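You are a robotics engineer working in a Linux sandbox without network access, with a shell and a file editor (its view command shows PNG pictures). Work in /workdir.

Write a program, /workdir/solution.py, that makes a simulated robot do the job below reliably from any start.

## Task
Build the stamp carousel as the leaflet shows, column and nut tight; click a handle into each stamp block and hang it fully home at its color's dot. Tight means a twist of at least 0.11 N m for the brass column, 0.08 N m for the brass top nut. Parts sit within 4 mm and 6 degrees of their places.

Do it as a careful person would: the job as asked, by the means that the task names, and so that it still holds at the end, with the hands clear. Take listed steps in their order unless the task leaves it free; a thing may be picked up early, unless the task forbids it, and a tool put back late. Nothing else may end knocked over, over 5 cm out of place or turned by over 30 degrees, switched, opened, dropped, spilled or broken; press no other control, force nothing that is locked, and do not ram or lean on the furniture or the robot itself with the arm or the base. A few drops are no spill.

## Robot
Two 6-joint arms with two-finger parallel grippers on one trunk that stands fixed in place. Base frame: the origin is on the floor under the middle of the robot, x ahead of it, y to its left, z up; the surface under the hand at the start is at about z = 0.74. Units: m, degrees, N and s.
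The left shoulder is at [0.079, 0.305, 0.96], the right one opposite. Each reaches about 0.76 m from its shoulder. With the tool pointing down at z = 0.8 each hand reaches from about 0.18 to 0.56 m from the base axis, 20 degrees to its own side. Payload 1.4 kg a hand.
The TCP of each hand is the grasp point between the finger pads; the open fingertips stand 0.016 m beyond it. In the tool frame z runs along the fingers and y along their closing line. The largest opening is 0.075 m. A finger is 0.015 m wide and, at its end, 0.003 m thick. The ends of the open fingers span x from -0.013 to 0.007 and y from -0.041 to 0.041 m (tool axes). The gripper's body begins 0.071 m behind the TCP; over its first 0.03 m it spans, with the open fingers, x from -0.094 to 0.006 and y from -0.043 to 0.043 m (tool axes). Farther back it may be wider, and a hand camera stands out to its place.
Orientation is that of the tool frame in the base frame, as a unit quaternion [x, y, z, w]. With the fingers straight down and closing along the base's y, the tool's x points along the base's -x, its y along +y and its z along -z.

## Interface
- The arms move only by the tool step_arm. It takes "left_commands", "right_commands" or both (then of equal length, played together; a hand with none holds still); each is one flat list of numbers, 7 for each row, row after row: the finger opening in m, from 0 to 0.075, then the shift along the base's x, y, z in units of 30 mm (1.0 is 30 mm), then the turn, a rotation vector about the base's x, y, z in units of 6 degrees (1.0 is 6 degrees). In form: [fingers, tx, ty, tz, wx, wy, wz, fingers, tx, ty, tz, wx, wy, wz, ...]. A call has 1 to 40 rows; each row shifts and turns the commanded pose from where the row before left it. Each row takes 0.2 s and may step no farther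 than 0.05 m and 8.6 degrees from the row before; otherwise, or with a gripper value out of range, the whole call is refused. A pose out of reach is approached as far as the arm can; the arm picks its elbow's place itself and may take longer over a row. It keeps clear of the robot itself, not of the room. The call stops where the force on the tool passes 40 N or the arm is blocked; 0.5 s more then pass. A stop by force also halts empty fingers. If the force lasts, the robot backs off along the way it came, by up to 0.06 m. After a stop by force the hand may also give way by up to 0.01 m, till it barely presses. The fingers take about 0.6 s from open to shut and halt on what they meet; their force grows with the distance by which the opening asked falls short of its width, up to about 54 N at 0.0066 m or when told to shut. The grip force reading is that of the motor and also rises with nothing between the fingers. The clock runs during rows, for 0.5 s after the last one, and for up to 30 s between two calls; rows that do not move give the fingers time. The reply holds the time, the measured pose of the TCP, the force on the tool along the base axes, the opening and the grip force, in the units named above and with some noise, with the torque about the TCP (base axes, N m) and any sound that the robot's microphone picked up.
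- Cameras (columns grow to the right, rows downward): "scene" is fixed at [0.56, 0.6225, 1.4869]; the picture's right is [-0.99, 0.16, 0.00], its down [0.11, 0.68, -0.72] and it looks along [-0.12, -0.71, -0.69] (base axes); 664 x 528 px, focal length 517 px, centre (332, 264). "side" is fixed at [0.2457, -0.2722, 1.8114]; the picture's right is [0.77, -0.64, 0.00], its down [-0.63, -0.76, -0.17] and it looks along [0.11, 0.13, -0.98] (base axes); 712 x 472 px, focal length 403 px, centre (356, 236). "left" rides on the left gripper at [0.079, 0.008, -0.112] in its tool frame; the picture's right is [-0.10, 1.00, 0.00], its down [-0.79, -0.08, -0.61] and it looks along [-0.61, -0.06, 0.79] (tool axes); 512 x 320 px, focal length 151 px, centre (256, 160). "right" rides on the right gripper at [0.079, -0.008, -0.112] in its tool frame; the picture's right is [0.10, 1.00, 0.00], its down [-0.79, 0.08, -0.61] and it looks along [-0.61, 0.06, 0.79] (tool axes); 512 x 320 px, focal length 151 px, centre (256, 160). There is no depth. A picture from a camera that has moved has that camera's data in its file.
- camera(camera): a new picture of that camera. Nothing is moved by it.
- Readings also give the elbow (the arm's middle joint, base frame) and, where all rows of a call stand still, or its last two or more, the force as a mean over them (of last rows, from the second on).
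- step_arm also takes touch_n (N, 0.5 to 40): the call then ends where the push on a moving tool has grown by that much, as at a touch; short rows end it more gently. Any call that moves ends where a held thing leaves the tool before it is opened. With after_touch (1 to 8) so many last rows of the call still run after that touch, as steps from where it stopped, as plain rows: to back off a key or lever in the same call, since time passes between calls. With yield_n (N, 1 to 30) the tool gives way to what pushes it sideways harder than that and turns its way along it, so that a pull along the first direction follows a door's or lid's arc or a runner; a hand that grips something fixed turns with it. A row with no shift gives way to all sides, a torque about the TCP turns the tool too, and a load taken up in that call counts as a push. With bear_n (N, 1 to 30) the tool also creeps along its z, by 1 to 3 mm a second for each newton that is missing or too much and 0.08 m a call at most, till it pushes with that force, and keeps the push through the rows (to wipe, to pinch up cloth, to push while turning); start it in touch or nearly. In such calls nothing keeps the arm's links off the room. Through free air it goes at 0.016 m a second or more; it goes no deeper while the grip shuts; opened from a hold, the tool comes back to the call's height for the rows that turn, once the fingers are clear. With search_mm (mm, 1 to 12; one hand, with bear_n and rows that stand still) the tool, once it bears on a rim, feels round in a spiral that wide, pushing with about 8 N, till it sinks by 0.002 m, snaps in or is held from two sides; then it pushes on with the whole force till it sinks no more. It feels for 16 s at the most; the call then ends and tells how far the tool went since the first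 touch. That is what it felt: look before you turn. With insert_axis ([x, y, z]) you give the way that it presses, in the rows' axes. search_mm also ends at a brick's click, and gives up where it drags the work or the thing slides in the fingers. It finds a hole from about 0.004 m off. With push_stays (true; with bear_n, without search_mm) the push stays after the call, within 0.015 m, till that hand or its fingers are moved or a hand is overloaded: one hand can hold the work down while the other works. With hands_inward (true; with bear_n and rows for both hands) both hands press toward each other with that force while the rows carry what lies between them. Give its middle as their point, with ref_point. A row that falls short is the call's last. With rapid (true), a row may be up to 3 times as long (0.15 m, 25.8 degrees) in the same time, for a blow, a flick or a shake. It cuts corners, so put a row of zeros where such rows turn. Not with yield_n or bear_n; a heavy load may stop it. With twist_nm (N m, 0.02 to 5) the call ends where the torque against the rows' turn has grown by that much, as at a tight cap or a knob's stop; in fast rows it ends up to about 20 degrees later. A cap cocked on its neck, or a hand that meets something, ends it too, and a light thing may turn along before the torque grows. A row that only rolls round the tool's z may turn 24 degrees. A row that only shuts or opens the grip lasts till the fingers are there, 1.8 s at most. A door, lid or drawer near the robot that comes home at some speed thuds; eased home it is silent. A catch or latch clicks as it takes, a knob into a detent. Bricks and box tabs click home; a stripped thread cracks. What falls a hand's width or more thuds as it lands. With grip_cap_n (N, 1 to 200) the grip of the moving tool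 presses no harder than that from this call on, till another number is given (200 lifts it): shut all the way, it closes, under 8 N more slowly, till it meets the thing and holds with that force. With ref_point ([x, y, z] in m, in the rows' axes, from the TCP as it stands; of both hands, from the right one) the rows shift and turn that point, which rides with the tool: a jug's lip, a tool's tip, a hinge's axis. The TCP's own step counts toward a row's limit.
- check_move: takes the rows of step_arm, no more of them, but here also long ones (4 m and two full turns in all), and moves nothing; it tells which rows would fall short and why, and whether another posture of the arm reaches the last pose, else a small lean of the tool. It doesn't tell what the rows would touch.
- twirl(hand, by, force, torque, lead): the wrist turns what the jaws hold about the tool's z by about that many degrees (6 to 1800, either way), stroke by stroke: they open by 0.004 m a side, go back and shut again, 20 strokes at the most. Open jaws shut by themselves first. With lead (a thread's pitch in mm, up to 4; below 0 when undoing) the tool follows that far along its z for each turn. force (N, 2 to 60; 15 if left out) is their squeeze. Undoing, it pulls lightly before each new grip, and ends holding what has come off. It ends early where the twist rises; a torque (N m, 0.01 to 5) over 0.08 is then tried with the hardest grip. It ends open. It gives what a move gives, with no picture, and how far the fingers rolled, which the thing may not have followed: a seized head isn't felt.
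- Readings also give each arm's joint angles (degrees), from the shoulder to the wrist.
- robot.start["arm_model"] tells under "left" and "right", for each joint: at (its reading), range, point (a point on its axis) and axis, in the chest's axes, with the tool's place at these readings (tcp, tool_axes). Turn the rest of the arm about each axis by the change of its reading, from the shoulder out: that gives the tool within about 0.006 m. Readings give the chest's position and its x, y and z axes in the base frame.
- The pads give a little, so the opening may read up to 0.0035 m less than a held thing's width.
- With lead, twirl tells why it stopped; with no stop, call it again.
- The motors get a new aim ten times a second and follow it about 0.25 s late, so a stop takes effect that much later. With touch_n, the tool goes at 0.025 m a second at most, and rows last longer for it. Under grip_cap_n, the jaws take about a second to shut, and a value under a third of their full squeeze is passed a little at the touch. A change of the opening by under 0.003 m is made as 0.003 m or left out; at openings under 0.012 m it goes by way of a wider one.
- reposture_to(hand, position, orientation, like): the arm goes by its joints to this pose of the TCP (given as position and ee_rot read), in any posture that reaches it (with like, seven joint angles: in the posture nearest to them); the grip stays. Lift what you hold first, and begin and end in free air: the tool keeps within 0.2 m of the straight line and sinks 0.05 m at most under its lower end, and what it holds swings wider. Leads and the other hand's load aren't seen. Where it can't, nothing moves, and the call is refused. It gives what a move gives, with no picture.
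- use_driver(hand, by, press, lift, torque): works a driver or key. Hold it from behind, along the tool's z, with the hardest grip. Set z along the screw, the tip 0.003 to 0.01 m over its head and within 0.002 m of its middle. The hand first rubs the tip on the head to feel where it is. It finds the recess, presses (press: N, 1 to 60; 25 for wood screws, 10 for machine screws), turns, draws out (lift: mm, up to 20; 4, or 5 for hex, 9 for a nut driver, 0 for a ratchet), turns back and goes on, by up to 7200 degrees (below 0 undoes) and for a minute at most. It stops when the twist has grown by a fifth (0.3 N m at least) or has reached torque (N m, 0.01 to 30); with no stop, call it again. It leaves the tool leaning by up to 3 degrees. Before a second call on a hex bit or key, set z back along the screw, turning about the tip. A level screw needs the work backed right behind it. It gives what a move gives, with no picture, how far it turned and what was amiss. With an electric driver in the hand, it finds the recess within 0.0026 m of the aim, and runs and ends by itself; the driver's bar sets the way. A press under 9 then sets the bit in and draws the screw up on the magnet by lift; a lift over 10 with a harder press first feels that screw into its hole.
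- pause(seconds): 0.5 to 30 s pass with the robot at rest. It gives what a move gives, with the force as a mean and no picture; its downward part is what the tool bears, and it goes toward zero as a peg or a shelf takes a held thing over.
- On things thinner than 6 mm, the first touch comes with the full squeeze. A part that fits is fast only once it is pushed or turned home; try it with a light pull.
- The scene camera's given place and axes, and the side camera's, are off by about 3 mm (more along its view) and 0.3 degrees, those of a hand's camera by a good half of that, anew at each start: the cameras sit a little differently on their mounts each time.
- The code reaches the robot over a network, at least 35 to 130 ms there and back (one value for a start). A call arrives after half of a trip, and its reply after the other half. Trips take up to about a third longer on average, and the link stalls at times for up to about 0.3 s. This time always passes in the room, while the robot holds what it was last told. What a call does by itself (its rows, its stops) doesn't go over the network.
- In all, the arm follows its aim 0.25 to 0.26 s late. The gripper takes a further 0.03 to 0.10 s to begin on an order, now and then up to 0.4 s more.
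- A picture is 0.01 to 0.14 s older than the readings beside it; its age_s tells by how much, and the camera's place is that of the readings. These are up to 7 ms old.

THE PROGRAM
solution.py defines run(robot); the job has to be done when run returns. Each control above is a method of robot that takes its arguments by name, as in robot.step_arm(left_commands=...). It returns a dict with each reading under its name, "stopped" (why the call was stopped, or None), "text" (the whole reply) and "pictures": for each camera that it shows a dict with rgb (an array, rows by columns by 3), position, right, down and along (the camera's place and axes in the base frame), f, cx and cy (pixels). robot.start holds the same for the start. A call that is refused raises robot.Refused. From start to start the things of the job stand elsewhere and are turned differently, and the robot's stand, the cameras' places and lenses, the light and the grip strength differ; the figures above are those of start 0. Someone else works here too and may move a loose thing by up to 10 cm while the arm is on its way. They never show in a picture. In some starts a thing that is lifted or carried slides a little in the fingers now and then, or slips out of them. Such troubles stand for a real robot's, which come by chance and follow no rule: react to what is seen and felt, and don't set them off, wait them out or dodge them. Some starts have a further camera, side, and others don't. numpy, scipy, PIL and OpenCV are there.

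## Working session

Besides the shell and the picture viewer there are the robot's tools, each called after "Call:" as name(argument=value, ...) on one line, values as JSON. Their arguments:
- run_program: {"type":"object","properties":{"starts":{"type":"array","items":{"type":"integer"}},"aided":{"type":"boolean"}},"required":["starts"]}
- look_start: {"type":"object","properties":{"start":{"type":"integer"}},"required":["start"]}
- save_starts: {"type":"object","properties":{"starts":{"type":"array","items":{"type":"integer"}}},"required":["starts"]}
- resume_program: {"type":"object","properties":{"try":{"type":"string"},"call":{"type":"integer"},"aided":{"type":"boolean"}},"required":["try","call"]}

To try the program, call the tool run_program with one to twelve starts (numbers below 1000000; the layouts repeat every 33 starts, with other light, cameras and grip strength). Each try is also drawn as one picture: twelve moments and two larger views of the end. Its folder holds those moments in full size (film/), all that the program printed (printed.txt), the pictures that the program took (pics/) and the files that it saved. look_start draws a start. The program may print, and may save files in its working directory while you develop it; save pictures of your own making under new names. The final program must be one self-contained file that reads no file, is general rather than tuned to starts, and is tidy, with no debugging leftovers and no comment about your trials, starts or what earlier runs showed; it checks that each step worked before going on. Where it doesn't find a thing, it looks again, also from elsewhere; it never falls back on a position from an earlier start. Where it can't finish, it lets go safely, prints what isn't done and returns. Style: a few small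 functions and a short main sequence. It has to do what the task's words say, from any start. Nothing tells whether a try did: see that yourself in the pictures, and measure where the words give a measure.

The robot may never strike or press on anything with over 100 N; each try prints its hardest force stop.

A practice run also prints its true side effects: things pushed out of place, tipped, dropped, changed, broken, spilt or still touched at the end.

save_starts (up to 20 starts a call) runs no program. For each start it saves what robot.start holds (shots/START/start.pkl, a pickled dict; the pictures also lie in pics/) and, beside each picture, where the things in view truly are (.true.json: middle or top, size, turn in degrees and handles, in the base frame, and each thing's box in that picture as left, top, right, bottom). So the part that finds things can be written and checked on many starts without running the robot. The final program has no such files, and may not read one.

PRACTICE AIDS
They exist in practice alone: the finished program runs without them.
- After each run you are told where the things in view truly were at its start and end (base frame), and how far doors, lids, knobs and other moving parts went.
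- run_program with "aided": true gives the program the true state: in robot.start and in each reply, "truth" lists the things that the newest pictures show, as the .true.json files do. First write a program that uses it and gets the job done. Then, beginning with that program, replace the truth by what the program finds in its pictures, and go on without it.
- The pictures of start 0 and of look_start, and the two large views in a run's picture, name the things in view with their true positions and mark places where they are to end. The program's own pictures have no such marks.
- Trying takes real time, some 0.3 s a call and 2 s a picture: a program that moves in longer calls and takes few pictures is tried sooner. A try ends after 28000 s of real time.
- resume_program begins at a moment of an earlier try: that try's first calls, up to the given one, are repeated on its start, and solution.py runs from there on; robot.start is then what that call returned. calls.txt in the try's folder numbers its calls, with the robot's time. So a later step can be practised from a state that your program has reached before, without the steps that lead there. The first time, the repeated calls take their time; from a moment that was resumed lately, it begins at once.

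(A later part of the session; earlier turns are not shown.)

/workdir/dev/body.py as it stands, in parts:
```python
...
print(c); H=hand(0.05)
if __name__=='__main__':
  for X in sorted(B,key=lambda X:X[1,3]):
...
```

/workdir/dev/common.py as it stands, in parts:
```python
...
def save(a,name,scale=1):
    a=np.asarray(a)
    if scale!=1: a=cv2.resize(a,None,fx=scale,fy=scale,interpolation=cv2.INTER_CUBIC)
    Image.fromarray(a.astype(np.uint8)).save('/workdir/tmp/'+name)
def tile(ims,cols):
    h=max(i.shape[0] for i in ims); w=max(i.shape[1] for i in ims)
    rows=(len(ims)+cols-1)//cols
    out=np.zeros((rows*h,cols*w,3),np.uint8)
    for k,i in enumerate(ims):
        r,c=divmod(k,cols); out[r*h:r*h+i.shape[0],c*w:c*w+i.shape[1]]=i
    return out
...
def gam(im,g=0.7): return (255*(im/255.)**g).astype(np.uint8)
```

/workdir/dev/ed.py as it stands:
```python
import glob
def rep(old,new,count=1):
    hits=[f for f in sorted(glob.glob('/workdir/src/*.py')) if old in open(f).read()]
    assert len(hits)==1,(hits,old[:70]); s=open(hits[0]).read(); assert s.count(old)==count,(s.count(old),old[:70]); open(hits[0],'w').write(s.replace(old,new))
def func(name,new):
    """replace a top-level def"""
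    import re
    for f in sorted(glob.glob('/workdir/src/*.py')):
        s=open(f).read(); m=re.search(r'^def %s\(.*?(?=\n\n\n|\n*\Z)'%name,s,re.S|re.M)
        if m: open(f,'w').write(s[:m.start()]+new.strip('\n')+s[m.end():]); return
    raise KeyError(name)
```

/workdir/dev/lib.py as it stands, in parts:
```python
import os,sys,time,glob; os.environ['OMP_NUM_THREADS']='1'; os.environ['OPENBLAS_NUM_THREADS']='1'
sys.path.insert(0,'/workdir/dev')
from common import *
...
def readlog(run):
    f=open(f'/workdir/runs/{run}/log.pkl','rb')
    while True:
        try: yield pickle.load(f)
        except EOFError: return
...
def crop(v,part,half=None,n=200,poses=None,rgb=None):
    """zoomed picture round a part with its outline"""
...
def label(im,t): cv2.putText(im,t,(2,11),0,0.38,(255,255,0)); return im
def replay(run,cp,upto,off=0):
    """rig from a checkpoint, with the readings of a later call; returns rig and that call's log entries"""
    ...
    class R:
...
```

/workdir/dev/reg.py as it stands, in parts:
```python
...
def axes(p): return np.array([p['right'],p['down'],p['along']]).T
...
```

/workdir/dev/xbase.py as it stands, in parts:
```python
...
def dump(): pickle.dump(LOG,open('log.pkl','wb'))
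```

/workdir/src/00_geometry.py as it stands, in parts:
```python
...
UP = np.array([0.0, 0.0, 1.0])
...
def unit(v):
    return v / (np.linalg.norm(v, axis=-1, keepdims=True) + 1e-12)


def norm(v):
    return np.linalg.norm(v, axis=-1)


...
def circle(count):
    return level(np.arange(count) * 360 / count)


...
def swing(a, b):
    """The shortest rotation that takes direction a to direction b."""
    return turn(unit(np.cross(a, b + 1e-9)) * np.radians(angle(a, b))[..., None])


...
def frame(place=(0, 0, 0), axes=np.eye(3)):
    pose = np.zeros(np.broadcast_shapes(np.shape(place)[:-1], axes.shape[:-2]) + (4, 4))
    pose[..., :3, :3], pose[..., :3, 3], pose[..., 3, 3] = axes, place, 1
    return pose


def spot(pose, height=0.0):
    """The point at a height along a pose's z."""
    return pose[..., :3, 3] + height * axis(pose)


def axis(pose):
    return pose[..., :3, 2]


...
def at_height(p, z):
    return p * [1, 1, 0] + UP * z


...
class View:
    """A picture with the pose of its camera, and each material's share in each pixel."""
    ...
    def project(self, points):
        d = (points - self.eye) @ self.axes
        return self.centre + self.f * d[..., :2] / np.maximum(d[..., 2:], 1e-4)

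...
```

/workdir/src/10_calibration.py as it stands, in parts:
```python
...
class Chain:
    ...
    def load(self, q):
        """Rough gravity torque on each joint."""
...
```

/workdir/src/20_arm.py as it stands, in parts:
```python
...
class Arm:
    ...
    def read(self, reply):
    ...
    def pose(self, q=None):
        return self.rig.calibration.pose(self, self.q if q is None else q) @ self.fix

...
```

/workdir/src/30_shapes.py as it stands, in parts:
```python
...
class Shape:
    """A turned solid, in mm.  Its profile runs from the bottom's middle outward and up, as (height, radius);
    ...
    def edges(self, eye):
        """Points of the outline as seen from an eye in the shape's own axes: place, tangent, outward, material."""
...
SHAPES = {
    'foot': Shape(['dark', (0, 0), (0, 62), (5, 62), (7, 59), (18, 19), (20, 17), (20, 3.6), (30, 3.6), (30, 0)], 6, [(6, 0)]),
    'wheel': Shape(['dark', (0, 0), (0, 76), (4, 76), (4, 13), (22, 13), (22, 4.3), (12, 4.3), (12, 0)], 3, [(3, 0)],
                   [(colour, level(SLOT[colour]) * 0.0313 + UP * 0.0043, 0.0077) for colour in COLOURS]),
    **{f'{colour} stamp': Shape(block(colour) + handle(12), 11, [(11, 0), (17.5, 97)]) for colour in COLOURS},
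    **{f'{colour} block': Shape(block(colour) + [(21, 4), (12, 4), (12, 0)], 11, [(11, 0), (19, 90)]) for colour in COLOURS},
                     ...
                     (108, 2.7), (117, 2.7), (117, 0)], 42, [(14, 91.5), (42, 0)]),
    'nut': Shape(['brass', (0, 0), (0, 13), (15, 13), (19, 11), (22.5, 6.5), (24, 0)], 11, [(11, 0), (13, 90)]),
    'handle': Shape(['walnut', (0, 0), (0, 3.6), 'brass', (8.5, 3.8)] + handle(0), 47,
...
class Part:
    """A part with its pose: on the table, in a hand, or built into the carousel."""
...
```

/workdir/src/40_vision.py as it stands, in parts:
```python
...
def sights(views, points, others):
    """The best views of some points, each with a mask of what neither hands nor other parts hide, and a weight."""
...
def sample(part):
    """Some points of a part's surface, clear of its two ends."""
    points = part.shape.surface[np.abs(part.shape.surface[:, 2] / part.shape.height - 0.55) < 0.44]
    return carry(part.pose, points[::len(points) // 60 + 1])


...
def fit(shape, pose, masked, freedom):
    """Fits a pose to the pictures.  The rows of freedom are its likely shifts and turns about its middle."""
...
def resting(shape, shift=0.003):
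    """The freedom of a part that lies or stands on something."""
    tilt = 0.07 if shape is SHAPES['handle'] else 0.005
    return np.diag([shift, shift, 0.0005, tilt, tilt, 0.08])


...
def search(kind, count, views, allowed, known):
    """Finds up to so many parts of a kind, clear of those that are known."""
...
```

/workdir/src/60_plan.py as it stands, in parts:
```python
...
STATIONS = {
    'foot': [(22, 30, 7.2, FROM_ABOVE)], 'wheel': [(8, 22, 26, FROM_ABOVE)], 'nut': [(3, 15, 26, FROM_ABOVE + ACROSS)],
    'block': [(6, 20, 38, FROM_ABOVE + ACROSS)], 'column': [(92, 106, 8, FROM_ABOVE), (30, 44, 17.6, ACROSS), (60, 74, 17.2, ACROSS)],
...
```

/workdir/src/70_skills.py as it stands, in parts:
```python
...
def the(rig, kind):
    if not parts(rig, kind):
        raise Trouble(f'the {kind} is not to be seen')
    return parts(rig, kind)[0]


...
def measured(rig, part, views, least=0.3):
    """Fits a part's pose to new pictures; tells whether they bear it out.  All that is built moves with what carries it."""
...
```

```bash
cd /workdir; for s in 0 1 2 4 5; do echo "--- $s"; awk '/===== screw the nut/{p=1} /===== click/{p=0} p' runs/029_start$s/notes.txt | grep -v "test\|stroke\|route\|CHECK" | awk '/ seat /{c++} c>=1' | head -21 | cut -c1-150; done
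```

```text
--- 0
#174 t=331 seat R wheel
  #177 meas wheel sc 0.89 d[-1.3 0.3 0.1] r0.1 at [403.9 -111.2 844.6] true-[-1.1 -5.2 -0.4] tilt 0.0/0 
   peck [0.0 0.0 0.0] [0.4 -0.5 -1.2] [-1.7  0.3  2.8]
   peck [-0.4 1.2 -1.2] [-0.7 1.6 -1.3] [1.3 1.4 8.1]
   peck [-1.2 0.0 -1.2] [-1.3 0.4 -1.8] [-0.2  0.1  8.3]
   peck [1.2 1.2 -1.2] [1.6 2.5 -1.6] [-0.2  0.3  8.3]
   peck [0.8 0.8 -1.2] [0.5 2.3 -1.1] [1.8 1.1 6.2]
   peck [1.2 0.4 -1.1] [1.5 1.2 -1.7] [ 0.1 -0.4  6.3]
   peck [-1.2 -1.2 -1.1] [-1.5 -1.6 -1.3] [ 0.4 -0.4  5.3]
   peck [1.6 -0.8 -1.1] [1.6 0.0 -1.7] [-1.1  0.1  7. ]
   peck [-2.4 0.8 -1.1] [-2.1 0.7 -1.8] [0.8 1.  7.6]
   peck [0.4 -2.0 -1.1] [0.6 -1.0 -1.2] [0.5 1.1 5.3]
   peck [-1.6 2.8 -1.1] [-1.5 3.2 -3.8] [1.5 1.1 3.3]
  #257 meas wheel sc 0.69 d[-0.0 -1.1 -0.0] r0.5 at [403.8 -112.4 844.6] true-[-1.2 -6.4 -0.4] tilt 0.0/0 
  #325 meas wheel sc 0.66 d[-0.8 0.4 0.0] r0.0 at [403.0 -111.9 844.6] true-[-2.0 -5.9 -0.4] tilt 0.0/0 
--- 1
#195 t=368 seat R wheel
  #199 meas wheel sc 0.88 d[-1.3 0.1 0.0] r0.0 at [401.7 -107.1 844.3] true-[-1.3 -1.1 -0.7] tilt 0.0/0 
   peck [0.0 0.0 0.0] [-0.3 1.2 0.4] [0.5 1.3 7.7]
   peck [0.4 -0.4 0.4] [0.7 -0.1 0.3] [-0.5  1.6  7.5]
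   peck [-0.8 -0.8 0.4] [-0.2 -0.7 0.7] [-0.2  0.5  4.6]
   peck [1.2 -1.6 0.7] [2.2 -0.7 0.4] [-0.9 -1.1  5.7]
   peck [0.4 -2.0 0.7] [0.1 -2.2 0.7] [0.8 0.7 5.3]
   peck [-1.6 -0.4 0.7] [-2.7 1.1 0.8] [ 1.9 -0.3  4.3]
   peck [-1.6 -0.8 0.8] [-2.0 -0.2 0.3] [-1.4 -1.   5.9]
   peck [1.6 1.2 0.8] [2.8 3.2 1.0] [1.  2.  5.8]
   peck [1.6 1.2 1.0] [1.4 1.4 0.5] [0.1 0.4 6.1]
   peck [-1.6 -2.0 1.0] [-3.0 -1.2 0.5] [-0.1  0.2  6.4]
   peck [1.6 -2.0 1.0] [2.4 -1.2 0.8] [-0.1  0.6  6. ]
   peck [-1.2 -2.0 1.0] [-2.0 -1.9 0.7] [-0.2  0.2  4.8]
   peck [1.2 -2.4 1.0] [1.1 -2.1 0.5] [-1.5 -1.1  8.2]
   peck [2.8 0.8 1.0] [2.4 2.1 0.8] [-0.2  0.6  3.9]
TROUBLE the nut does not go in
#291 t=485 survey 
  #311 meas red block sc 0.86 d[-0.2 0.7 -0.0] r0.2 at [573.0 -21.5 739.7] true-[-1.0 -0.5 0.2] tilt 0.1/0 
  #311 meas orange block sc 0.62 d[-0.2 -1.1 -0.0] r0.1 at [462.7 251.8 740.1] true-[-2.3 -1.2 0.6] tilt 0.0/0 
  #311 meas yellow block sc 0.78 d[0.1 -0.0 0.0] r0.0 at [533.5 50.3 739.4] true-[-1.5 -0.8 -0.1] tilt 0.1/0 
--- 2
#273 t=509 seat L wheel
  #276 meas wheel sc 0.87 d[-1.4 -0.3 -0.0] r0.5 at [406.3 140.5 844.2] true-[1.3 0.5 -0.8] tilt 0.0/0 
   peck [0.0 0.0 0.0] [0.1 0.2 -1.8] [-0.2  0.4  5.8]
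   peck [1.6 -0.4 -1.8] [2.7 -1.2 -1.9] [ 0.3 -0.4  6.4]
   peck [1.6 0.4 -1.8] [1.5 0.9 -2.1] [ 0.1 -0.4  8. ]
   peck [0.8 -1.2 -1.8] [2.1 -1.9 -2.0] [-0.7  0.   7. ]
   peck [0.4 -1.2 -1.8] [0.2 -1.2 -2.1] [2.  0.4 7.8]
   peck [-0.4 1.6 -1.8] [0.5 1.2 -1.4] [ 0.3 -0.1  3.1]
   peck [-1.6 0.0 -1.4] [-1.3 -0.2 -1.9] [ 1.4 -1.8  7.7]
   peck [-1.2 1.6 -1.4] [-1.5 1.8 -2.3] [0.1 0.4 7.9]
   peck [2.0 0.0 -1.4] [2.5 -0.3 -2.2] [-0.6  0.4  5.2]
   peck [-0.4 -2.4 -1.4] [0.3 -3.3 -2.0] [0.7 0.6 7.7]
   peck [0.8 2.8 -1.4] [1.4 2.2 -2.2] [ 1.9 -1.2  6.9]
   peck [-1.2 -2.0 -1.4] [-0.6 -2.2 -2.2] [ 1.6 -0.2  8.8]
   peck [3.2 1.2 -1.4] [4.3 0.2 -4.3] [ 1.7 -2.2  4. ]
  #366 meas wheel sc 0.70 d[-1.7 -0.7 -0.0] r0.1 at [404.6 139.8 844.2] true-[-0.4 -0.2 -0.8] tilt 0.0/0 
  #439 meas wheel sc 0.67 d[0.8 1.2 -0.1] r5.2 at [405.5 140.9 844.1] true-[0.5 -0.1 -0.9] tilt 0.0/0 
--- 4
#285 t=508 seat L wheel
  #288 meas wheel sc 0.87 d[-1.2 -0.5 -0.0] r0.0 at [397.6 149.2 844.2] true-[1.6 2.2 -0.8] tilt 0.0/0 
   peck [0.0 0.0 0.0] [0.0 0.6 -2.2] [ 0.4 -0.7  6.7]
   peck [1.6 -0.4 -2.2] [2.5 -0.6 -2.2] [0.5 0.1 5. ]
   peck [0.8 -0.8 -2.2] [2.2 -0.3 -2.1] [ 2.  -0.4  6. ]
   peck [0.4 -1.2 -2.1] [1.4 -1.7 -2.5] [-0.5 -0.1  7.1]
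   peck [1.6 1.2 -2.1] [2.4 2.0 -2.4] [ 1.9 -0.6  8.6]
   peck [0.0 -0.8 -2.1] [1.9 -1.2 -2.3] [ 0.9 -0.2  5.6]
   peck [-0.4 -0.8 -2.1] [-0.7 -0.5 -2.3] [-0.3 -0.4  5.9]
   peck [0.8 1.2 -2.1] [1.1 1.1 -2.2] [ 1.3 -1.3  6.7]
   peck [0.0 -1.6 -2.1] [1.9 -1.8 -2.6] [0.7 0.  8.1]
   peck [0.0 -1.6 -2.1] [1.5 -1.2 -2.4] [ 0.7 -0.5  7. ]
   peck [-0.4 2.0 -2.1] [-0.2 2.0 -2.6] [-1.   1.   5.2]
   peck [-0.4 -2.0 -2.1] [0.9 -1.5 -2.4] [-0.4 -0.2  6.8]
   peck [-0.8 -2.0 -2.1] [-0.6 -2.0 -2.5] [ 0.1 -0.8  5.4]
   peck [-1.6 0.8 -2.1] [-1.8 1.1 -2.3] [ 0.3 -0.2  5.3]
TROUBLE the nut does not go in
#372 t=615 survey 
  #392 meas red block sc 0.64 d[-0.3 -0.2 0.2] r0.2 at [521.7 200.4 739.9] true-[0.7 1.4 0.4] tilt 0.0/0 
  #392 meas orange block sc 0.87 d[0.2 0.7 0.3] r0.1 at [401.4 332.4 739.7] true-[0.4 2.4 0.2] tilt 0.1/0 
  #392 meas yellow block sc 0.48 d[0.0 0.0 0.0] r0.0 at [497.1 66.7 739.5] true-[1.1 0.7 0.0] tilt 0.0/0 FAILED
--- 5
#229 t=407 seat L wheel
  #232 meas wheel sc 0.82 d[-1.8 -3.1 -0.0] r0.7 at [400.3 155.5 844.3] true-[-0.7 -2.5 -0.7] tilt 0.0/0 
   peck [0.0 0.0 0.0] [-0.0 0.1 -2.4] [ 0.3 -0.5  6. ]
   peck [1.2 -1.2 -2.4] [2.5 -1.8 -2.5] [-1.2 -0.1  7.5]
   peck [1.2 -0.8 -2.4] [1.9 -0.6 -2.2] [ 0.2 -1.2  7.7]
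   peck [0.0 -1.6 -2.2] [0.8 -2.3 -2.0] [0.7 0.  6.3]
   peck [-0.4 -1.2 -2.0] [0.4 -1.7 -2.2] [-0.5 -0.1  5.5]
   peck [1.2 1.2 -2.0] [-0.2 1.0 -2.3] [ 0.2 -0.7  6.2]
   peck [1.6 1.2 -2.0] [2.0 2.2 -2.6] [ 2.  -0.7  9.1]
   peck [-1.2 -1.2 -2.0] [-0.1 -1.6 -1.7] [1.8 0.2 6.2]
   peck [1.6 0.8 -1.7] [1.3 0.2 -2.5] [ 1.1 -0.5  7.1]
   peck [-1.6 -0.8 -1.7] [-0.8 -1.4 -2.4] [ 0.5 -0.3  7.3]
   peck [-2.0 0.0 -1.7] [-2.0 -0.8 -2.3] [-2.   0.8  5.4]
   peck [3.2 0.4 -1.7] [4.0 0.2 -2.4] [ 0.5 -1.2  5.6]
   peck [-1.6 1.2 -1.7] [-1.1 1.9 -2.3] [ 1.5 -0.5  7.4]
   peck [2.4 0.8 -1.7] [2.9 0.3 -2.5] [ 2.9 -1.1  8.7]
TROUBLE the nut does not go in
#319 t=508 survey 
  #339 meas red block sc 0.87 d[0.3 0.0 -0.7] r0.1 at [623.0 163.2 739.0] true-[0.0 -1.8 -0.5] tilt 0.0/0 
  #339 meas orange block sc 0.88 d[-0.1 0.5 1.4] r0.2 at [508.5 360.7 740.3] true-[-1.5 -1.3 0.8] tilt 0.1/0 
  #339 meas yellow block sc 0.62 d[-0.0 0.3 0.0] r0.2 at [509.7 95.2 739.4] true-[-1.3 -1.8 -0.1] tilt 0.0/0 
```

```bash
cd /workdir; for s in 0 1 2 4 5; do echo "--- $s"; awk '/===== screw the nut/{p=1} /===== click/{p=0} p' runs/029_start$s/notes.txt | grep  "meas nut\|meas wheel\|seat\|TROUBLE" | cut -c1-150 | head -14; done; for s in 1 4 5; do grep peck runs/029_start$s/notes.txt | awk '{print $5,$6,$7}' | tr -d '[]' | awk '{printf "(%s %s %s) ",$1,$2,$3}' | cut -c1-10; done
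```

```text
--- 0
  #165 meas nut sc 0.55 d[2.1 4.1 -0.2] r0.1 at [391.4 -503.0 741.1] true-[1.3 -8.0 1.1] tilt 0.1/0 
  #167 meas nut sc 0.56 d[0.5 1.6 -0.2] r0.1 at [391.9 -501.5 741.0] true-[1.8 -6.5 1.0] tilt 0.1/0 
  #174 meas nut sc 0.42 d[1.8 0.2 -0.5] r0.7 in hand [-5.6 0.9 9.8] a[ 0.01 -0.   -1.  ] true-[2.1 -8.3 0.4] tilt 1.0/0 
#174 t=331 seat R wheel
  #177 meas wheel sc 0.89 d[-1.3 0.3 0.1] r0.1 at [403.9 -111.2 844.6] true-[-1.1 -5.2 -0.4] tilt 0.0/0 
  #257 meas wheel sc 0.69 d[-0.0 -1.1 -0.0] r0.5 at [403.8 -112.4 844.6] true-[-1.2 -6.4 -0.4] tilt 0.0/0 
  #325 meas wheel sc 0.66 d[-0.8 0.4 0.0] r0.0 at [403.0 -111.9 844.6] true-[-2.0 -5.9 -0.4] tilt 0.0/0 
--- 1
  #188 meas nut sc 0.60 d[1.7 -0.1 -0.2] r0.1 at [335.3 -213.7 740.9] true-[0.3 -3.6 0.9] tilt 0.0/0 
  #190 meas nut sc 0.51 d[-0.3 -0.3 -0.3] r0.1 at [335.0 -214.0 740.6] true-[-0.0 -4.0 0.6] tilt 0.1/0 
  #195 meas nut sc 0.27 d[-0.1 0.0 -0.2] r0.2 in hand [-5.2 -0.1 10.6] a[ 0. -0. -1.] true-[-1.0 -4.2 1.1] tilt 0.3/0 
#195 t=368 seat R wheel
  #199 meas wheel sc 0.88 d[-1.3 0.1 0.0] r0.0 at [401.7 -107.1 844.3] true-[-1.3 -1.1 -0.7] tilt 0.0/0 
TROUBLE the nut does not go in
#311 t=522 seat R wheel
  #314 meas wheel sc 0.87 d[-0.0 0.3 0.0] r0.0 at [401.6 -106.8 844.4] true-[-1.4 -0.8 -0.6] tilt 0.0/0 
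TROUBLE the nut does not go in
#427 t=671 seat R wheel
  #430 meas wheel sc 0.77 d[0.0 -0.2 0.0] r0.1 at [401.7 -106.9 844.4] true-[-1.3 -0.9 -0.6] tilt 0.0/0 
TROUBLE the nut does not go in
#538 t=815 seat R wheel
  #541 meas wheel sc 0.82 d[0.1 0.1 0.0] r0.0 at [401.7 -106.8 844.4] true-[-1.3 -0.8 -0.6] tilt 0.0/0 
--- 2
  #244 meas nut sc 0.61 d[-2.6 1.4 -0.2] r0.1 at [561.6 -171.4 741.5] true-[-1.5 -1.4 1.5] tilt 0.1/0 
  #247 meas nut sc 0.57 d[0.0 2.0 -0.3] r0.1 at [561.6 -169.4 741.3] true-[-1.4 0.6 1.3] tilt 0.1/0 
  #252 meas nut sc 0.38 d[-1.0 0.7 0.0] r0.2 in hand [-5.3 0.7 12.6] a[ 0. -0. -1.] true-[-1.7 1.2 2.8] tilt 0.2/0 
  #254 meas nut sc 0.49 d[0.1 -0.2 -1.3] r0.9 in hand [-5.3 0.5 13.8] a[ 0.02  0.   -1.  ] true-[1.8 2.7 1.8] tilt 0.7/1 
  #261 meas nut sc 0.64 d[0.7 0.2 -0.1] r0.2 at [351.5 -36.2 739.9] true-[2.5 1.7 -0.1] tilt 0.0/0 
  #264 meas nut sc 0.64 d[-0.7 -4.2 -0.0] r0.1 at [350.8 -40.4 739.9] true-[1.8 -2.4 -0.1] tilt 0.0/0 
  #268 meas nut sc 0.61 d[-0.3 -1.4 -0.1] r0.1 at [350.5 -41.8 739.8] true-[1.5 -3.8 -0.2] tilt 0.0/0 
  #273 meas nut sc 0.48 d[0.3 0.3 -0.7] r0.5 in hand [-4.2 0.5 10.4] a[ 0.01 -0.   -1.  ] true-[2.1 -4.0 -0.3] tilt 0.2/1 
#273 t=509 seat L wheel
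  #276 meas wheel sc 0.87 d[-1.4 -0.3 -0.0] r0.5 at [406.3 140.5 844.2] true-[1.3 0.5 -0.8] tilt 0.0/0 
  #366 meas wheel sc 0.70 d[-1.7 -0.7 -0.0] r0.1 at [404.6 139.8 844.2] true-[-0.4 -0.2 -0.8] tilt 0.0/0 
  #439 meas wheel sc 0.67 d[0.8 1.2 -0.1] r5.2 at [405.5 140.9 844.1] true-[0.5 -0.1 -0.9] tilt 0.0/0 
--- 4
  #250 meas nut sc 0.61 d[2.1 -1.3 -0.1] r0.1 at [487.3 -504.8 741.4] true-[3.3 -0.8 1.4] tilt 0.0/0 
  #254 meas nut sc 0.56 d[0.6 0.3 -0.3] r0.1 at [488.0 -504.5 741.2] true-[3.9 -0.5 1.2] tilt 0.1/0 
  #263 meas nut sc 0.46 d[0.9 -1.3 -0.7] r0.9 in hand [-3.8 -0.6 11.5] a[ 0.  0. -1.] true-[4.2 -1.2 0.2] tilt 1.0/1 
  #265 meas nut sc 0.44 d[-0.2 -0.1 -0.9] r0.7 in hand [-3.6 -0.6 12.4] a[ 0.02  0.   -1.  ] true-[4.7 3.8 -1.5] tilt 0.9/1 
  #274 meas nut sc 0.58 d[-0.9 -0.5 -0.1] r0.0 at [317.7 -35.9 739.9] true-[3.7 4.1 -0.1] tilt 0.0/0 
  #277 meas nut sc 0.59 d[0.1 -5.9 -0.1] r0.1 at [317.8 -41.8 739.7] true-[3.8 -1.8 -0.3] tilt 0.0/0 
  #279 meas nut sc 0.43 d[-0.5 -1.5 -0.2] r0.0 at [317.3 -43.3 739.5] true-[3.3 -3.3 -0.5] tilt 0.1/0 
  #285 meas nut sc 0.40 d[1.2 -1.4 -0.3] r0.6 in hand [-5.9 0.1 10.3] a[ 0.01  0.   -1.  ] true-[4.4 -3.3 -1.8] tilt 0.3/1 
#285 t=508 seat L wheel
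  #288 meas wheel sc 0.87 d[-1.2 -0.5 -0.0] r0.0 at [397.6 149.2 844.2] true-[1.6 2.2 -0.8] tilt 0.0/0 
TROUBLE the nut does not go in
#392 t=650 seat L wheel
  #395 meas wheel sc 0.84 d[0.0 -0.2 -0.0] r0.4 at [397.6 149.0 844.2] true-[1.6 2.0 -0.8] tilt 0.0/0 
TROUBLE the nut does not go in
--- 5
  #198 meas nut sc 0.50 d[1.4 5.0 -0.1] r0.2 at [511.4 -489.4 740.9] true-[1.4 -0.4 0.9] tilt 0.1/0 
  #202 meas nut sc 0.55 d[0.7 2.0 -0.2] r0.1 at [512.1 -487.3 740.7] true-[2.0 1.7 0.7] tilt 0.1/0 
  #207 meas nut sc 0.46 d[-0.5 0.8 -1.2] r1.0 in hand [-4.5 1.0 10.7] a[ 0.02 -0.   -1.  ] true-[2.7 0.8 -0.3] tilt 1.1/0 
  #209 meas nut sc 0.44 d[0.5 -0.0 -1.0] r0.9 in hand [-5.1 0.7 11.7] a[ 0.03 -0.   -1.  ] true-[2.6 0.6 -0.4] tilt 0.9/2 
  #215 meas nut sc 0.41 d[-1.2 -1.6 -0.1] r0.0 at [348.6 -15.6 739.9] true-[1.6 -0.6 -0.1] tilt 0.0/0 
  #218 meas nut sc 0.49 d[-0.0 -4.4 -0.0] r0.1 at [348.6 -20.0 739.8] true-[1.6 -5.0 -0.2] tilt 0.0/0 
  #222 meas nut sc 0.41 d[-0.5 -1.3 -0.1] r0.2 at [348.1 -21.3 739.8] true-[1.1 -6.3 -0.2] tilt 0.0/0 
  #229 meas nut sc 0.35 d[0.6 -0.5 -0.1] r0.1 in hand [-5.6 0.1 9.4] a[-0.  0. -1.] true-[2.5 -4.8 -0.1] tilt 0.6/0 
#229 t=407 seat L wheel
  #232 meas wheel sc 0.82 d[-1.8 -3.1 -0.0] r0.7 at [400.3 155.5 844.3] true-[-0.7 -2.5 -0.7] tilt 0.0/0 
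TROUBLE the nut does not go in
#339 t=542 seat L wheel
  #342 meas wheel sc 0.86 d[-0.0 0.1 -0.0] r0.3 at [400.2 155.5 844.2] true-[-0.8 -2.5 -0.8] tilt 0.0/0 
TROUBLE the nut does not go in
(1.0 1.7 -
(1.5 -0.8 
(-1.1 0.5 
```

```bash
cd /workdir; cat dev/v11.py; cat dev/calls.py; grep -n "def tile\|def save\|def gam" -A4 dev/common.py
```

```text
from lib import *
ims=[]
for i,(nm,k,r) in enumerate(readlog(sys.argv[1])):
    if str(i) in sys.argv[2:]:
        im=gam(r['pictures'][k['camera']]['rgb']); ims.append(label(cv2.resize(im[60:320,130:390],None,fx=1.6,fy=1.6,interpolation=cv2.INTER_CUBIC),str(i)))
save(tile(ims,3),'calls.png')
from lib import *
run,a,b=sys.argv[1],int(sys.argv[2]),int(sys.argv[3]); ims=[]
for i,(nm,k,r) in enumerate(readlog(run)):
    j=i+int(os.environ.get('OFF',0))
    if j>b: break
    if j<a: continue
    if nm=='camera':
        print(j,'camera',k['camera']); ims.append(label(gam(r['pictures'][k['camera']]['rgb']),str(j)))
    elif nm!='start':
        h='left' if 'left_commands' in k or k.get('hand')=='left' else 'right'; c=np.reshape(k.get(h+'_commands',[0]*7),(-1,7))
        print(j,nm[:4],h[0],'n%d'%len(c),'o%.0f'%(c[-1,0]*1e3),'d',np.round(c[:,1:4].sum(0)*30,1),'->',np.round(np.array(r[h+'_position'])*1e3,1),'w%.1f'%(r[h+'_grip_width']*1e3),'F',r[h+'_ft_force'],'Tz',r[h+'_ft_torque'][2],'t%.0f'%r['time_s'],(r['stopped'] or '')[:60],*[l for l in r['text'].split('\n') if l.startswith('heard')])
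if ims: save(tile(ims[-6:],3),'calls.png')
11:def save(a,name,scale=1):
12-    a=np.asarray(a)
13-    if scale!=1: a=cv2.resize(a,None,fx=scale,fy=scale,interpolation=cv2.INTER_CUBIC)
14-    Image.fromarray(a.astype(np.uint8)).save('/workdir/tmp/'+name)
15:def tile(ims,cols):
16-    h=max(i.shape[0] for i in ims); w=max(i.shape[1] for i in ims)
17-    rows=(len(ims)+cols-1)//cols
18-    out=np.zeros((rows*h,cols*w,3),np.uint8)
19-    for k,i in enumerate(ims):
--
53:def gam(im,g=0.7): return (255*(im/255.)**g).astype(np.uint8)
```

```bash
cd /workdir; cat > dev/n1.py <<'EOF'
from lib import *
ims=[]
for s,cp,items in ((5,3,[(198,[511.4,-489.4,740.9]),(202,[512.1,-487.3,740.7]),(215,[348.6,-15.6,739.9]),(218,[348.6,-20.0,739.8]),(222,[348.1,-21.3,739.8])]),):
    rig,V=replay(f'029_start{s}',f'029_start{s}/cp_{cp}.pkl',233)
    for c,p in items:
        part=Part('nut',frame(np.array(p)/1000)); ims.append(label(crop(V[c],part,n=260),f'{c}')); print(c,V[c].eye-part.middle)
    for c in (229,232):
        ims.append(label(cv2.resize(gam(V[c].rgb)[150:280,190:320],None,fx=2,fy=2,interpolation=cv2.INTER_CUBIC),str(c)))
save(tile(ims,4),'n1.png')
EOF
cd dev; python n1.py
```

```text
198 [-0.066 -0.064  0.172]
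202 [-0.066 -0.058  0.145]
215 [-0.067 -0.035  0.169]
218 [-0.05   0.065  0.172]
222 [-0.051  0.066  0.143]
```

View /workdir/tmp/n1.png

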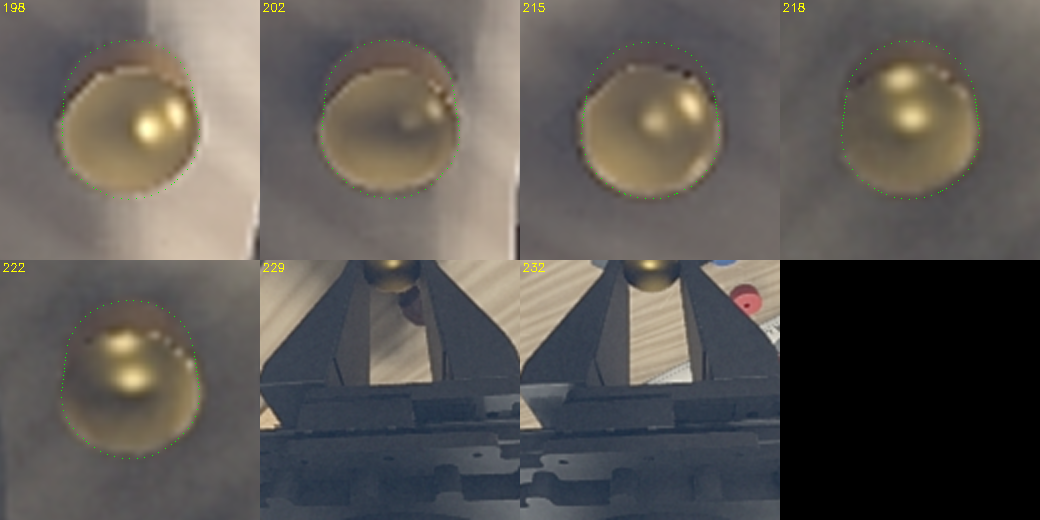

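```bash
cd /workdir; cat > dev/n2.py <<'EOF'
from lib import *
c=[]
for run in ('029_start0','029_start1','029_start2','029_start4','029_start5','029_start10'):
    for i,(nm,k,r) in enumerate(readlog(run)):
        if nm!='camera' or k['camera']=='scene': continue
        t=[t for t in r['truth'] if 'nut' in t['name']]
        if not t: continue
        p=r['pictures'][k['camera']]; d=np.array(t[0]['centre'])-p['position']; el=np.degrees(np.arcsin(-d[2]/norm(d)))
        if el<35 and t[0]['centre'][2]<0.885 :
            A=np.array([p['right'],p['down'],p['along']])@d; u=np.array([p['cx'],p['cy']])+151*A[:2]/A[2]
            if A[2]>0 and 20<u[0]<492 and 20<u[1]<300: c.append((A[2],el,run,i,u,p['rgb'],t[0]['centre'][2]))
ims=[]
for z,el,run,i,u,rgb,h in sorted(c,key=lambda e:e[0])[:12]:
    hh=0.035*151/z; s=125/hh; M=np.array([[s,0,125-s*u[0]],[0,s,125-s*u[1]]])
    ims.append(label(cv2.warpAffine(gam(rgb),M,(250,250),flags=cv2.INTER_CUBIC),f'{run[9:]} #{i} d{z:.2f} el{el:.0f} z{h}'))
save(tile(ims,4),'n1.png')
EOF
cd dev; python n2.py
```

```text
(no output)
```

View /workdir/tmp/n1.png

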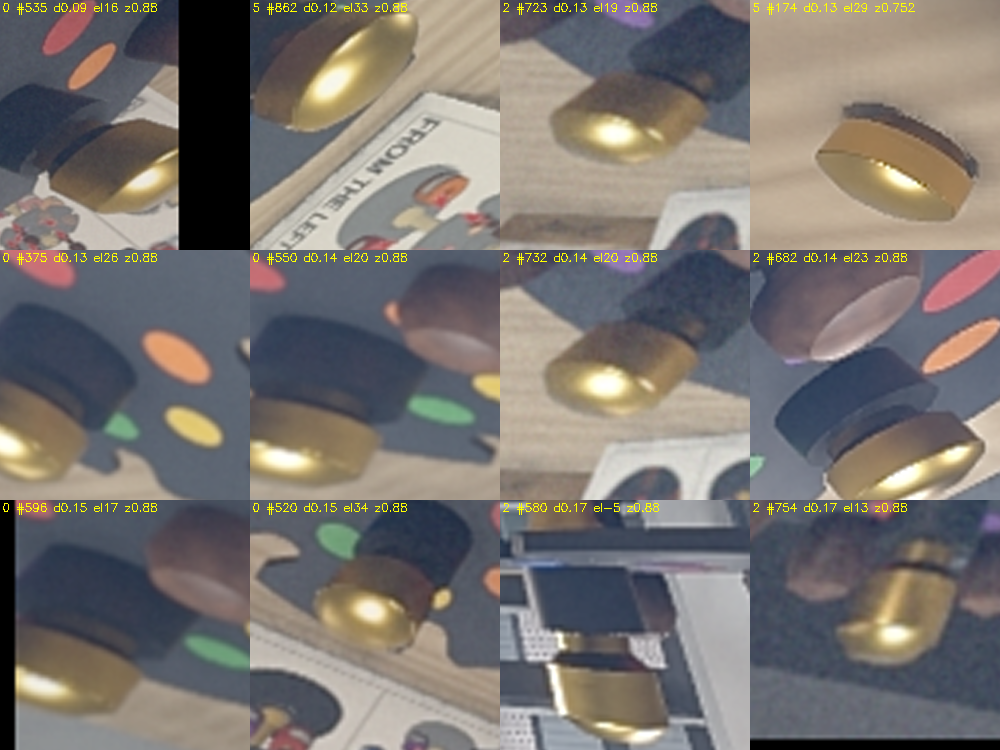

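```bash
cd /workdir; cat > dev/n3.py <<'EOF'
from lib import *
def rect(v,base,prof,half=0.022,n=440,mid=0.01):
    c=base+UP*mid; w=unit(c-v.eye); r=unit(np.cross(w,UP)); u=np.cross(r,w)
    a,b=np.meshgrid(np.linspace(-half,half,n),np.linspace(half,-half,n)); P=c+a[...,None]*r+b[...,None]*u
    im=cv2.remap(gam(v.rgb),np.float32(v.project(P)),None,cv2.INTER_CUBIC)
    S=Shape(prof,11,[]); Q=S.edges(v.eye-base)[0]+base
    for q in Q:
        q=v.eye+(q-v.eye)*((c-v.eye)@w)/((q-v.eye)@w); cv2.circle(im,(int(n/2+(q-c)@r/half*n/2),int(n/2-(q-c)@u/half*n/2)),1,(0,255,0),-1)
    return im
if __name__=='__main__':
    prof=eval(sys.argv[1]); ims=[]
    if not os.path.exists('/workdir/tmp/nv.pkl'):
        out=[]
        for run,cp,calls in (('029_start2',8,(580,)),('029_start2',11,(682,)),('029_start2',12,(723,754)),('029_start5',2,(174,))):
            while pickle.loads(zlib.decompress(open(f'/workdir/runs/{run}/cp_{cp}.pkl','rb').read()))[1]>=calls[0]: cp-=1
            rig,V=replay(run,f'{run}/cp_{cp}.pkl',calls[-1])
            for c in calls: v=V[c]; out.append((dict(rgb=v.rgb,position=v.eye,right=v.axes[:,0],down=v.axes[:,1],along=v.axes[:,2],f=v.f,cx=v.centre[0]+.5,cy=v.centre[1]+.5),spot(the(rig,'nut').pose)))
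        pickle.dump(out,open('/workdir/tmp/nv.pkl','wb'))
    for p,base in pickle.load(open('/workdir/tmp/nv.pkl','rb')):
        v=View(p); v.rgb=p['rgb']; print(base,v.eye-base); ims.append(rect(v,base,prof,0.025,400))
    save(tile(ims,3),'n1.png')
EOF
cd dev; python n3.py "['brass',(0,0),(0,9),(5,9),(9,13),(19,13),(22,8),(24,0)]"
```

```text
[0.406 0.14  0.868] [ 0.088 -0.218 -0.007]
[0.407 0.142 0.869] [-0.051 -0.214  0.097]
[0.407 0.142 0.869] [-0.114  0.177  0.086]
[0.407 0.142 0.869] [0.207 0.155 0.064]
[ 0.51  -0.494  0.741] [-0.062  0.206  0.124]
```

View /workdir/tmp/n1.png

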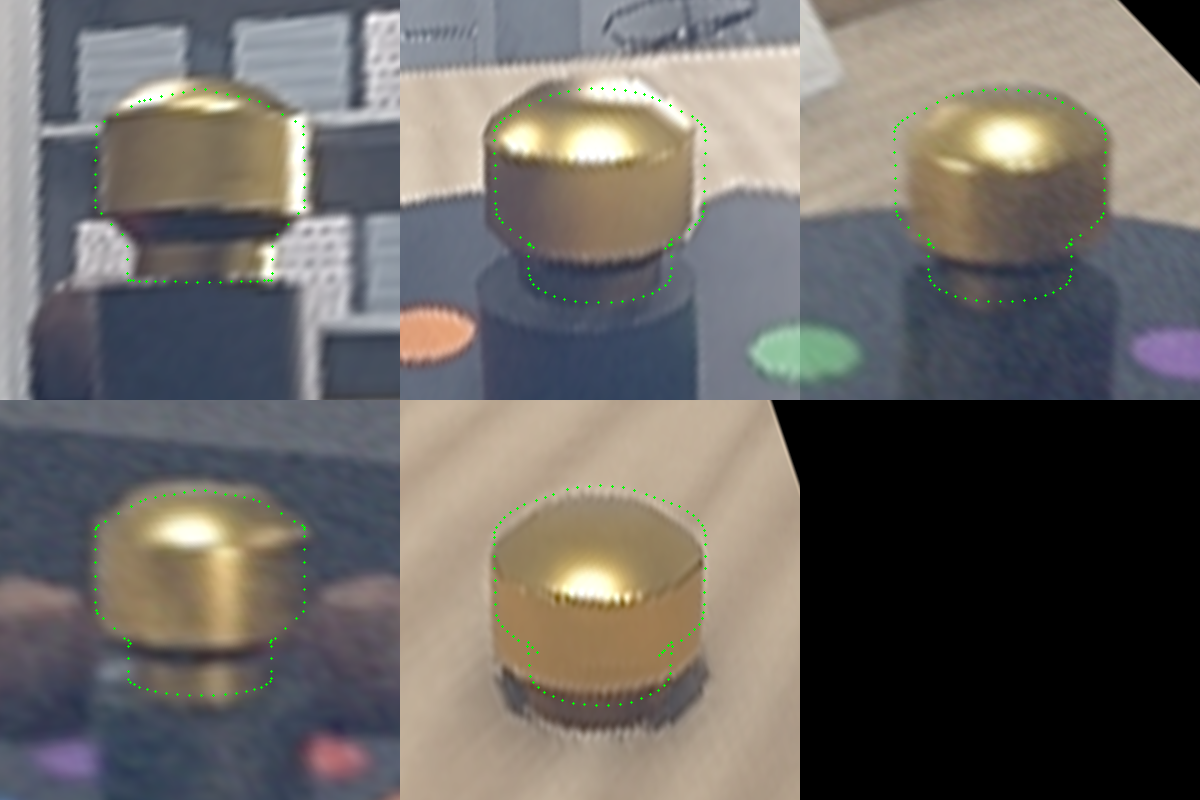

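```bash
cd /workdir; python - <<'EOF'
import sys; sys.path.insert(0,'/workdir/dev')
from ed import *
rep("""'nut': Shape(['brass', (0, 0), (0, 13), (15, 13), (19, 11), (22.5, 6.5), (24, 0)], 11, [(11, 0), (13, 90)]),""",
"""'nut': Shape(['brass', (0, 0), (0, 9), (4, 9), (7, 13), (18, 13), (22, 7.5), (24, 0)], 12, [(12, 0), (13, 90)]),""")
rep("'nut': [(3, 15, 26,","'nut': [(7, 18, 26,")
EOF
cat > dev/n4.py <<'EOF'
from lib import *
import re
for s in sys.argv[1:]:
    run=f'029_start{s}'; L=[l for l in open(f'/workdir/runs/{run}/notes.txt') if 'meas nut' in l and ' at ' in l]
    n3=pickle.loads(zlib.decompress(open(f'/workdir/runs/{run}/cp_3.pkl','rb').read()))[1]
    items=[(int(re.search(r'#(\d+)',l)[1]),np.array(re.search(r'at \[(.*?)\]',l)[1].split(),float)/1e3,np.array(re.search(r'true-\[(.*?)\]',l)[1].split(),float)/1e3) for l in L]
    items=[i for i in items if i[0]>n3][:5]
    rig,V=replay(run,f'{run}/cp_3.pkl',items[-1][0])
    for c,p,e in items:
        part=Part('nut',frame(at_height(p-e*[1,1,0],0.74))); t=spot(part.pose)
        for _ in range(2): part.pose,sc=fit(part.shape,part.pose,sights([V[c]],sample(part),[]),resting(part.shape))
        print(s,c,'old',e*1e3,'new',(spot(part.pose)-t)*1e3,'%.2f'%sc,'eye',V[c].eye-t)
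EOF
cd dev; python n4.py 2 5 > ../tmp/a.txt & python n4.py 4 1; wait; cat ../tmp/a.txt
```

```text
4 250 old [ 3.3 -0.8  1.4] new [ 2.013 -0.226 -0.115] 0.62 eye [-0.075  0.04   0.192]
4 254 old [ 3.9 -0.5  1.2] new [ 2.027  0.465 -0.222] 0.61 eye [-0.075  0.039  0.161]
4 274 old [ 3.7  4.1 -0.1] new [ 2.454  2.829 -0.209] 0.55 eye [-0.052 -0.057  0.185]
4 277 old [ 3.8 -1.8 -0.3] new [ 2.67  -0.184 -0.319] 0.60 eye [-0.042  0.071  0.183]
4 279 old [ 3.3 -3.3 -0.5] new [ 1.718 -1.168 -0.288] 0.49 eye [-0.041  0.065  0.157]
1 188 old [ 0.3 -3.6  0.9] new [-0.36  -2.123 -0.278] 0.57 eye [-0.033  0.072  0.182]
1 190 old [-0.  -4.   0.6] new [-0.903 -1.903 -0.41 ] 0.57 eye [-0.031  0.073  0.157]
2 244 old [-1.5 -1.4  1.5] new [-1.511 -1.835 -0.319] 0.63 eye [ 0.036 -0.084  0.188]
2 247 old [-1.4  0.6  1.3] new [-0.995 -0.286 -0.377] 0.58 eye [ 0.032 -0.083  0.157]
2 261 old [ 2.5  1.7 -0.1] new [ 1.054 -0.051 -0.142] 0.65 eye [-0.059 -0.059  0.184]
2 264 old [ 1.8 -2.4 -0.1] new [ 0.599 -0.561 -0.008] 0.66 eye [-0.043  0.074  0.181]
2 268 old [ 1.5 -3.8 -0.2] new [ 0.012 -1.431 -0.011] 0.62 eye [-0.042  0.07   0.155]
5 198 old [ 1.4 -0.4  0.9] new [ 0.419 -1.416 -0.161] 0.49 eye [-0.064 -0.064  0.184]
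5 202 old [2.  1.7 0.7] new [ 0.421  0.337 -0.23 ] 0.54 eye [-0.064 -0.056  0.156]
5 215 old [ 1.6 -0.6 -0.1] new [ 0.308 -1.347 -0.235] 0.41 eye [-0.066 -0.036  0.18 ]
5 218 old [ 1.6 -5.  -0.2] new [ 0.301 -3.422 -0.083] 0.51 eye [-0.049  0.06   0.183]
5 222 old [ 1.1 -6.3 -0.2] new [-0.606 -4.317 -0.02 ] 0.48 eye [-0.05   0.06   0.153]
```

```bash
cd /workdir; cat > dev/n5.py <<'EOF'
from lib import *
import re
if not os.path.exists('/workdir/tmp/nv2.pkl'):
  out=[]
  for s in '0 1 2 4 5'.split():
    run=f'029_start{s}'; L=[l for l in open(f'/workdir/runs/{run}/notes.txt') if 'meas nut' in l]
    n3=pickle.loads(zlib.decompress(open(f'/workdir/runs/{run}/cp_3.pkl','rb').read()))[1]
    items=[(int(re.search(r'#(\d+)',l)[1]),np.array(re.search(r'at \[(.*?)\]',l)[1].split(),float)/1e3,np.array(re.search(r'true-\[(.*?)\]',l)[1].split(),float)/1e3) for l in L if ' at ' in l]
    items=[i for i in items if i[0]>n3][:5]
    rig,V=replay(run,f'{run}/cp_3.pkl',items[-1][0])
    for c,p,e in items:
        v=V[c]; out.append((s,c,dict(rgb=v.rgb,position=v.eye,right=v.axes[:,0],down=v.axes[:,1],along=v.axes[:,2],f=v.f,cx=v.centre[0]+.5,cy=v.centre[1]+.5),v.clear>0,at_height(p-e*[1,1,0],0.74)))
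  pickle.dump(out,open('/workdir/tmp/nv2.pkl','wb'))
if sys.argv[1:]: SHAPES['nut']=eval(sys.argv[1])
ims=[]; R={}
for s,c,p,clear,t in pickle.load(open('/workdir/tmp/nv2.pkl','rb')):
    v=View(p); v.rgb=p['rgb']; v.clear=np.float32(clear); part=Part('nut',frame(t))
    for _ in range(2): part.pose,sc=fit(part.shape,part.pose,sights([v],sample(part),[]),resting(part.shape))
    R.setdefault(s,[]).append(f"{c}:{np.round((spot(part.pose)-t)[:2]*1e3,1)}{sc:.2f}"); ims.append(label(crop(v,part,0.021,n=200),f'{s} {c}'))
for s in R: print(s,*R[s])
save(tile(ims[4:],5),'n1.png')
EOF
cd dev; python n5.py "Shape(['brass',(0,0),(0,9),(4,9),(7,13),(18,13),(22,7.5),(24,0)],12,[(12,0)],[('brass',UP*0.018,0.013)])"
```

```text
0 165:[-0.4 -7.5]0.56 167:[-0.1 -5.7]0.58
1 188:[-0.4 -1.8]0.56 190:[-1.  -1.8]0.52
2 244:[-1.1 -2.4]0.58 247:[-0.9 -0.5]0.50 261:[ 0.9 -0.1]0.59 264:[ 0.7 -0.5]0.63 268:[ 0.  -1.4]0.60
4 250:[ 1.8 -0. ]0.65 254:[1.9 0.6]0.66 274:[2.4 2.6]0.55 277:[2.5 0.1]0.59 279:[ 1.6 -1. ]0.41
5 198:[ 0.2 -1.7]0.51 202:[0.4 0.2]0.52 215:[ 0.1 -1.5]0.39 218:[ 0.2 -3.3]0.47 222:[-0.5 -4.1]0.47
```

View /workdir/tmp/n1.png

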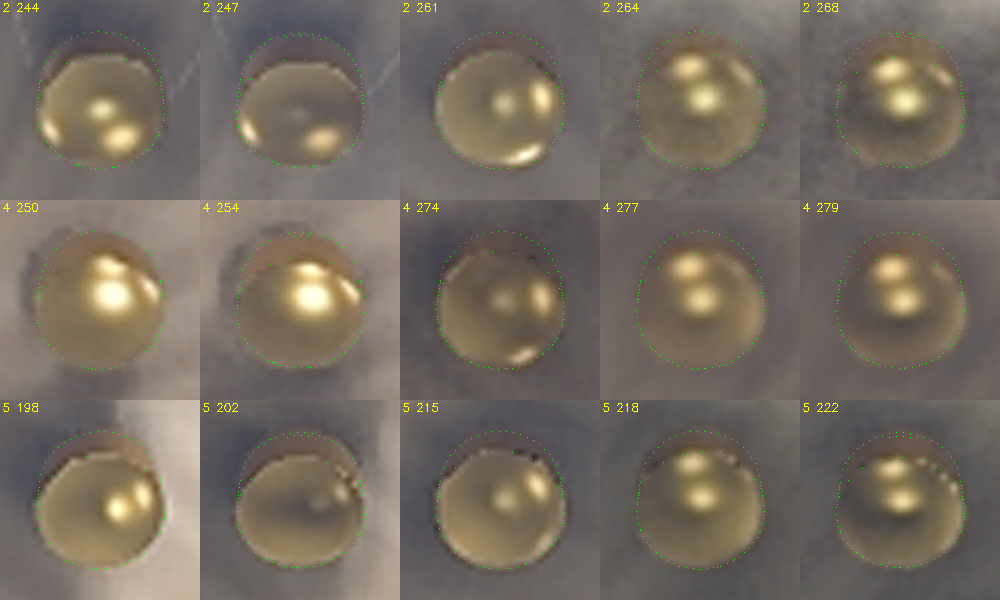

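```bash
cd /workdir; cat > dev/n6.py <<'EOF'
from lib import *
import re
from n3 import rect
vec=lambda s:np.array(s.split(),float)
ims=[]
for s in sys.argv[1:]:
    run=f'029_start{s}'; txt=open(f'/workdir/runs/{run}/notes.txt').read().split('===== screw the nut')[1].split('=====')[0].split('\n')
    l=[l for l in txt if 'meas nut' in l and 'in hand' in l][-1]; c1=int(re.search(r'#(\d+)',l)[1]); p=vec(re.search(r'in hand \[(.*?)\]',l)[1])/1e3; a=unit(vec(re.search(r' a\[(.*?)\]',l)[1]))
    k=[i for i,l in enumerate(txt) if ' seat ' in l][-1]; name='left' if ' L ' in txt[k] else 'right'; c2=int(re.search(r'#(\d+)',txt[k+1])[1]); w=vec(re.search(r'at \[(.*?)\]',txt[k+1])[1])/1e3
    P=np.array([vec(re.findall(r'\[(.*?)\]',l)[1]) for l in txt[k:] if 'peck' in l])/1e3
    rig,V=replay(run,f'{run}/cp_3.pkl',c1); arm=getattr(rig,name); nut=Part('nut',np.eye(4)); nut.holder=arm; arm.load=nut
    old=frame(p-a*0.009,swing(UP,a)); nut.mount=old; rig.parts=[nut]
    for _ in range(3): measured(rig,nut,[V[c1]],0.1)
    ims.append(label(crop(V[c1],nut,0.022,n=250),s)); new=nut.mount
    rig,V=replay(run,f'{run}/cp_3.pkl',c2); arm=getattr(rig,name); nut.holder=arm; ims.append(label(crop(V[c2],nut,0.022,n=250),s))
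    D=arm.pose()[:3,:3]@(spot(new)-spot(old)); hole=w+UP*0.0325; sight=(hole-V[c2].eye)/(hole-V[c2].eye)[2]-UP
    rim=np.median(P[:-1,2])+D[2]; R=arm.pose()[:3,:3]
    print(s,'sc %.2f'%nut.score,'new-old(tool)',(spot(new)-spot(old))*1e3,'axis',axis(new),'n',len(P),'last',P[-1]*1e3,'rim %.1f'%(rim*1e3),'last-expected (tool)',((P[-1]+D-rim*sight)*[1,1,0])@R*1e3,'no corr',((P[-1]+D)*[1,1,0])@R*1e3,'old',(P[-1]*[1,1,0])@R*1e3)
save(tile(ims,4),'n1.png')
EOF
cd dev; python n6.py 0 2 5
```

```text
0 sc 0.57 new-old(tool) [3.198 0.593 0.379] axis [-0.001 -0.    -1.   ] n 11 last [-1.5  3.2 -3.8] rim -1.8 last-expected (tool) [ 0.539  1.136 -0.019] no corr [-0.265  1.299 -0.019] old [-3.462  0.712  0.001]
2 sc 0.57 new-old(tool) [ 3.663 -0.471  0.178] axis [-0.009  0.    -1.   ] n 13 last [ 4.3  0.2 -4.3] rim -2.2 last-expected (tool) [ 0.269 -0.409  0.004] no corr [-0.642 -0.455  0.003] old [-4.305  0.018 -0.007]
5 sc 0.53 new-old(tool) [ 3.405 -0.336  0.183] axis [-0.002  0.001 -1.   ] n 14 last [ 7.2  0.7 -4.7] rim -2.5 last-expected (tool) [-1.731  3.424  0.004] no corr [-2.83   3.335  0.013] old [-6.233  3.672  0.038]
```

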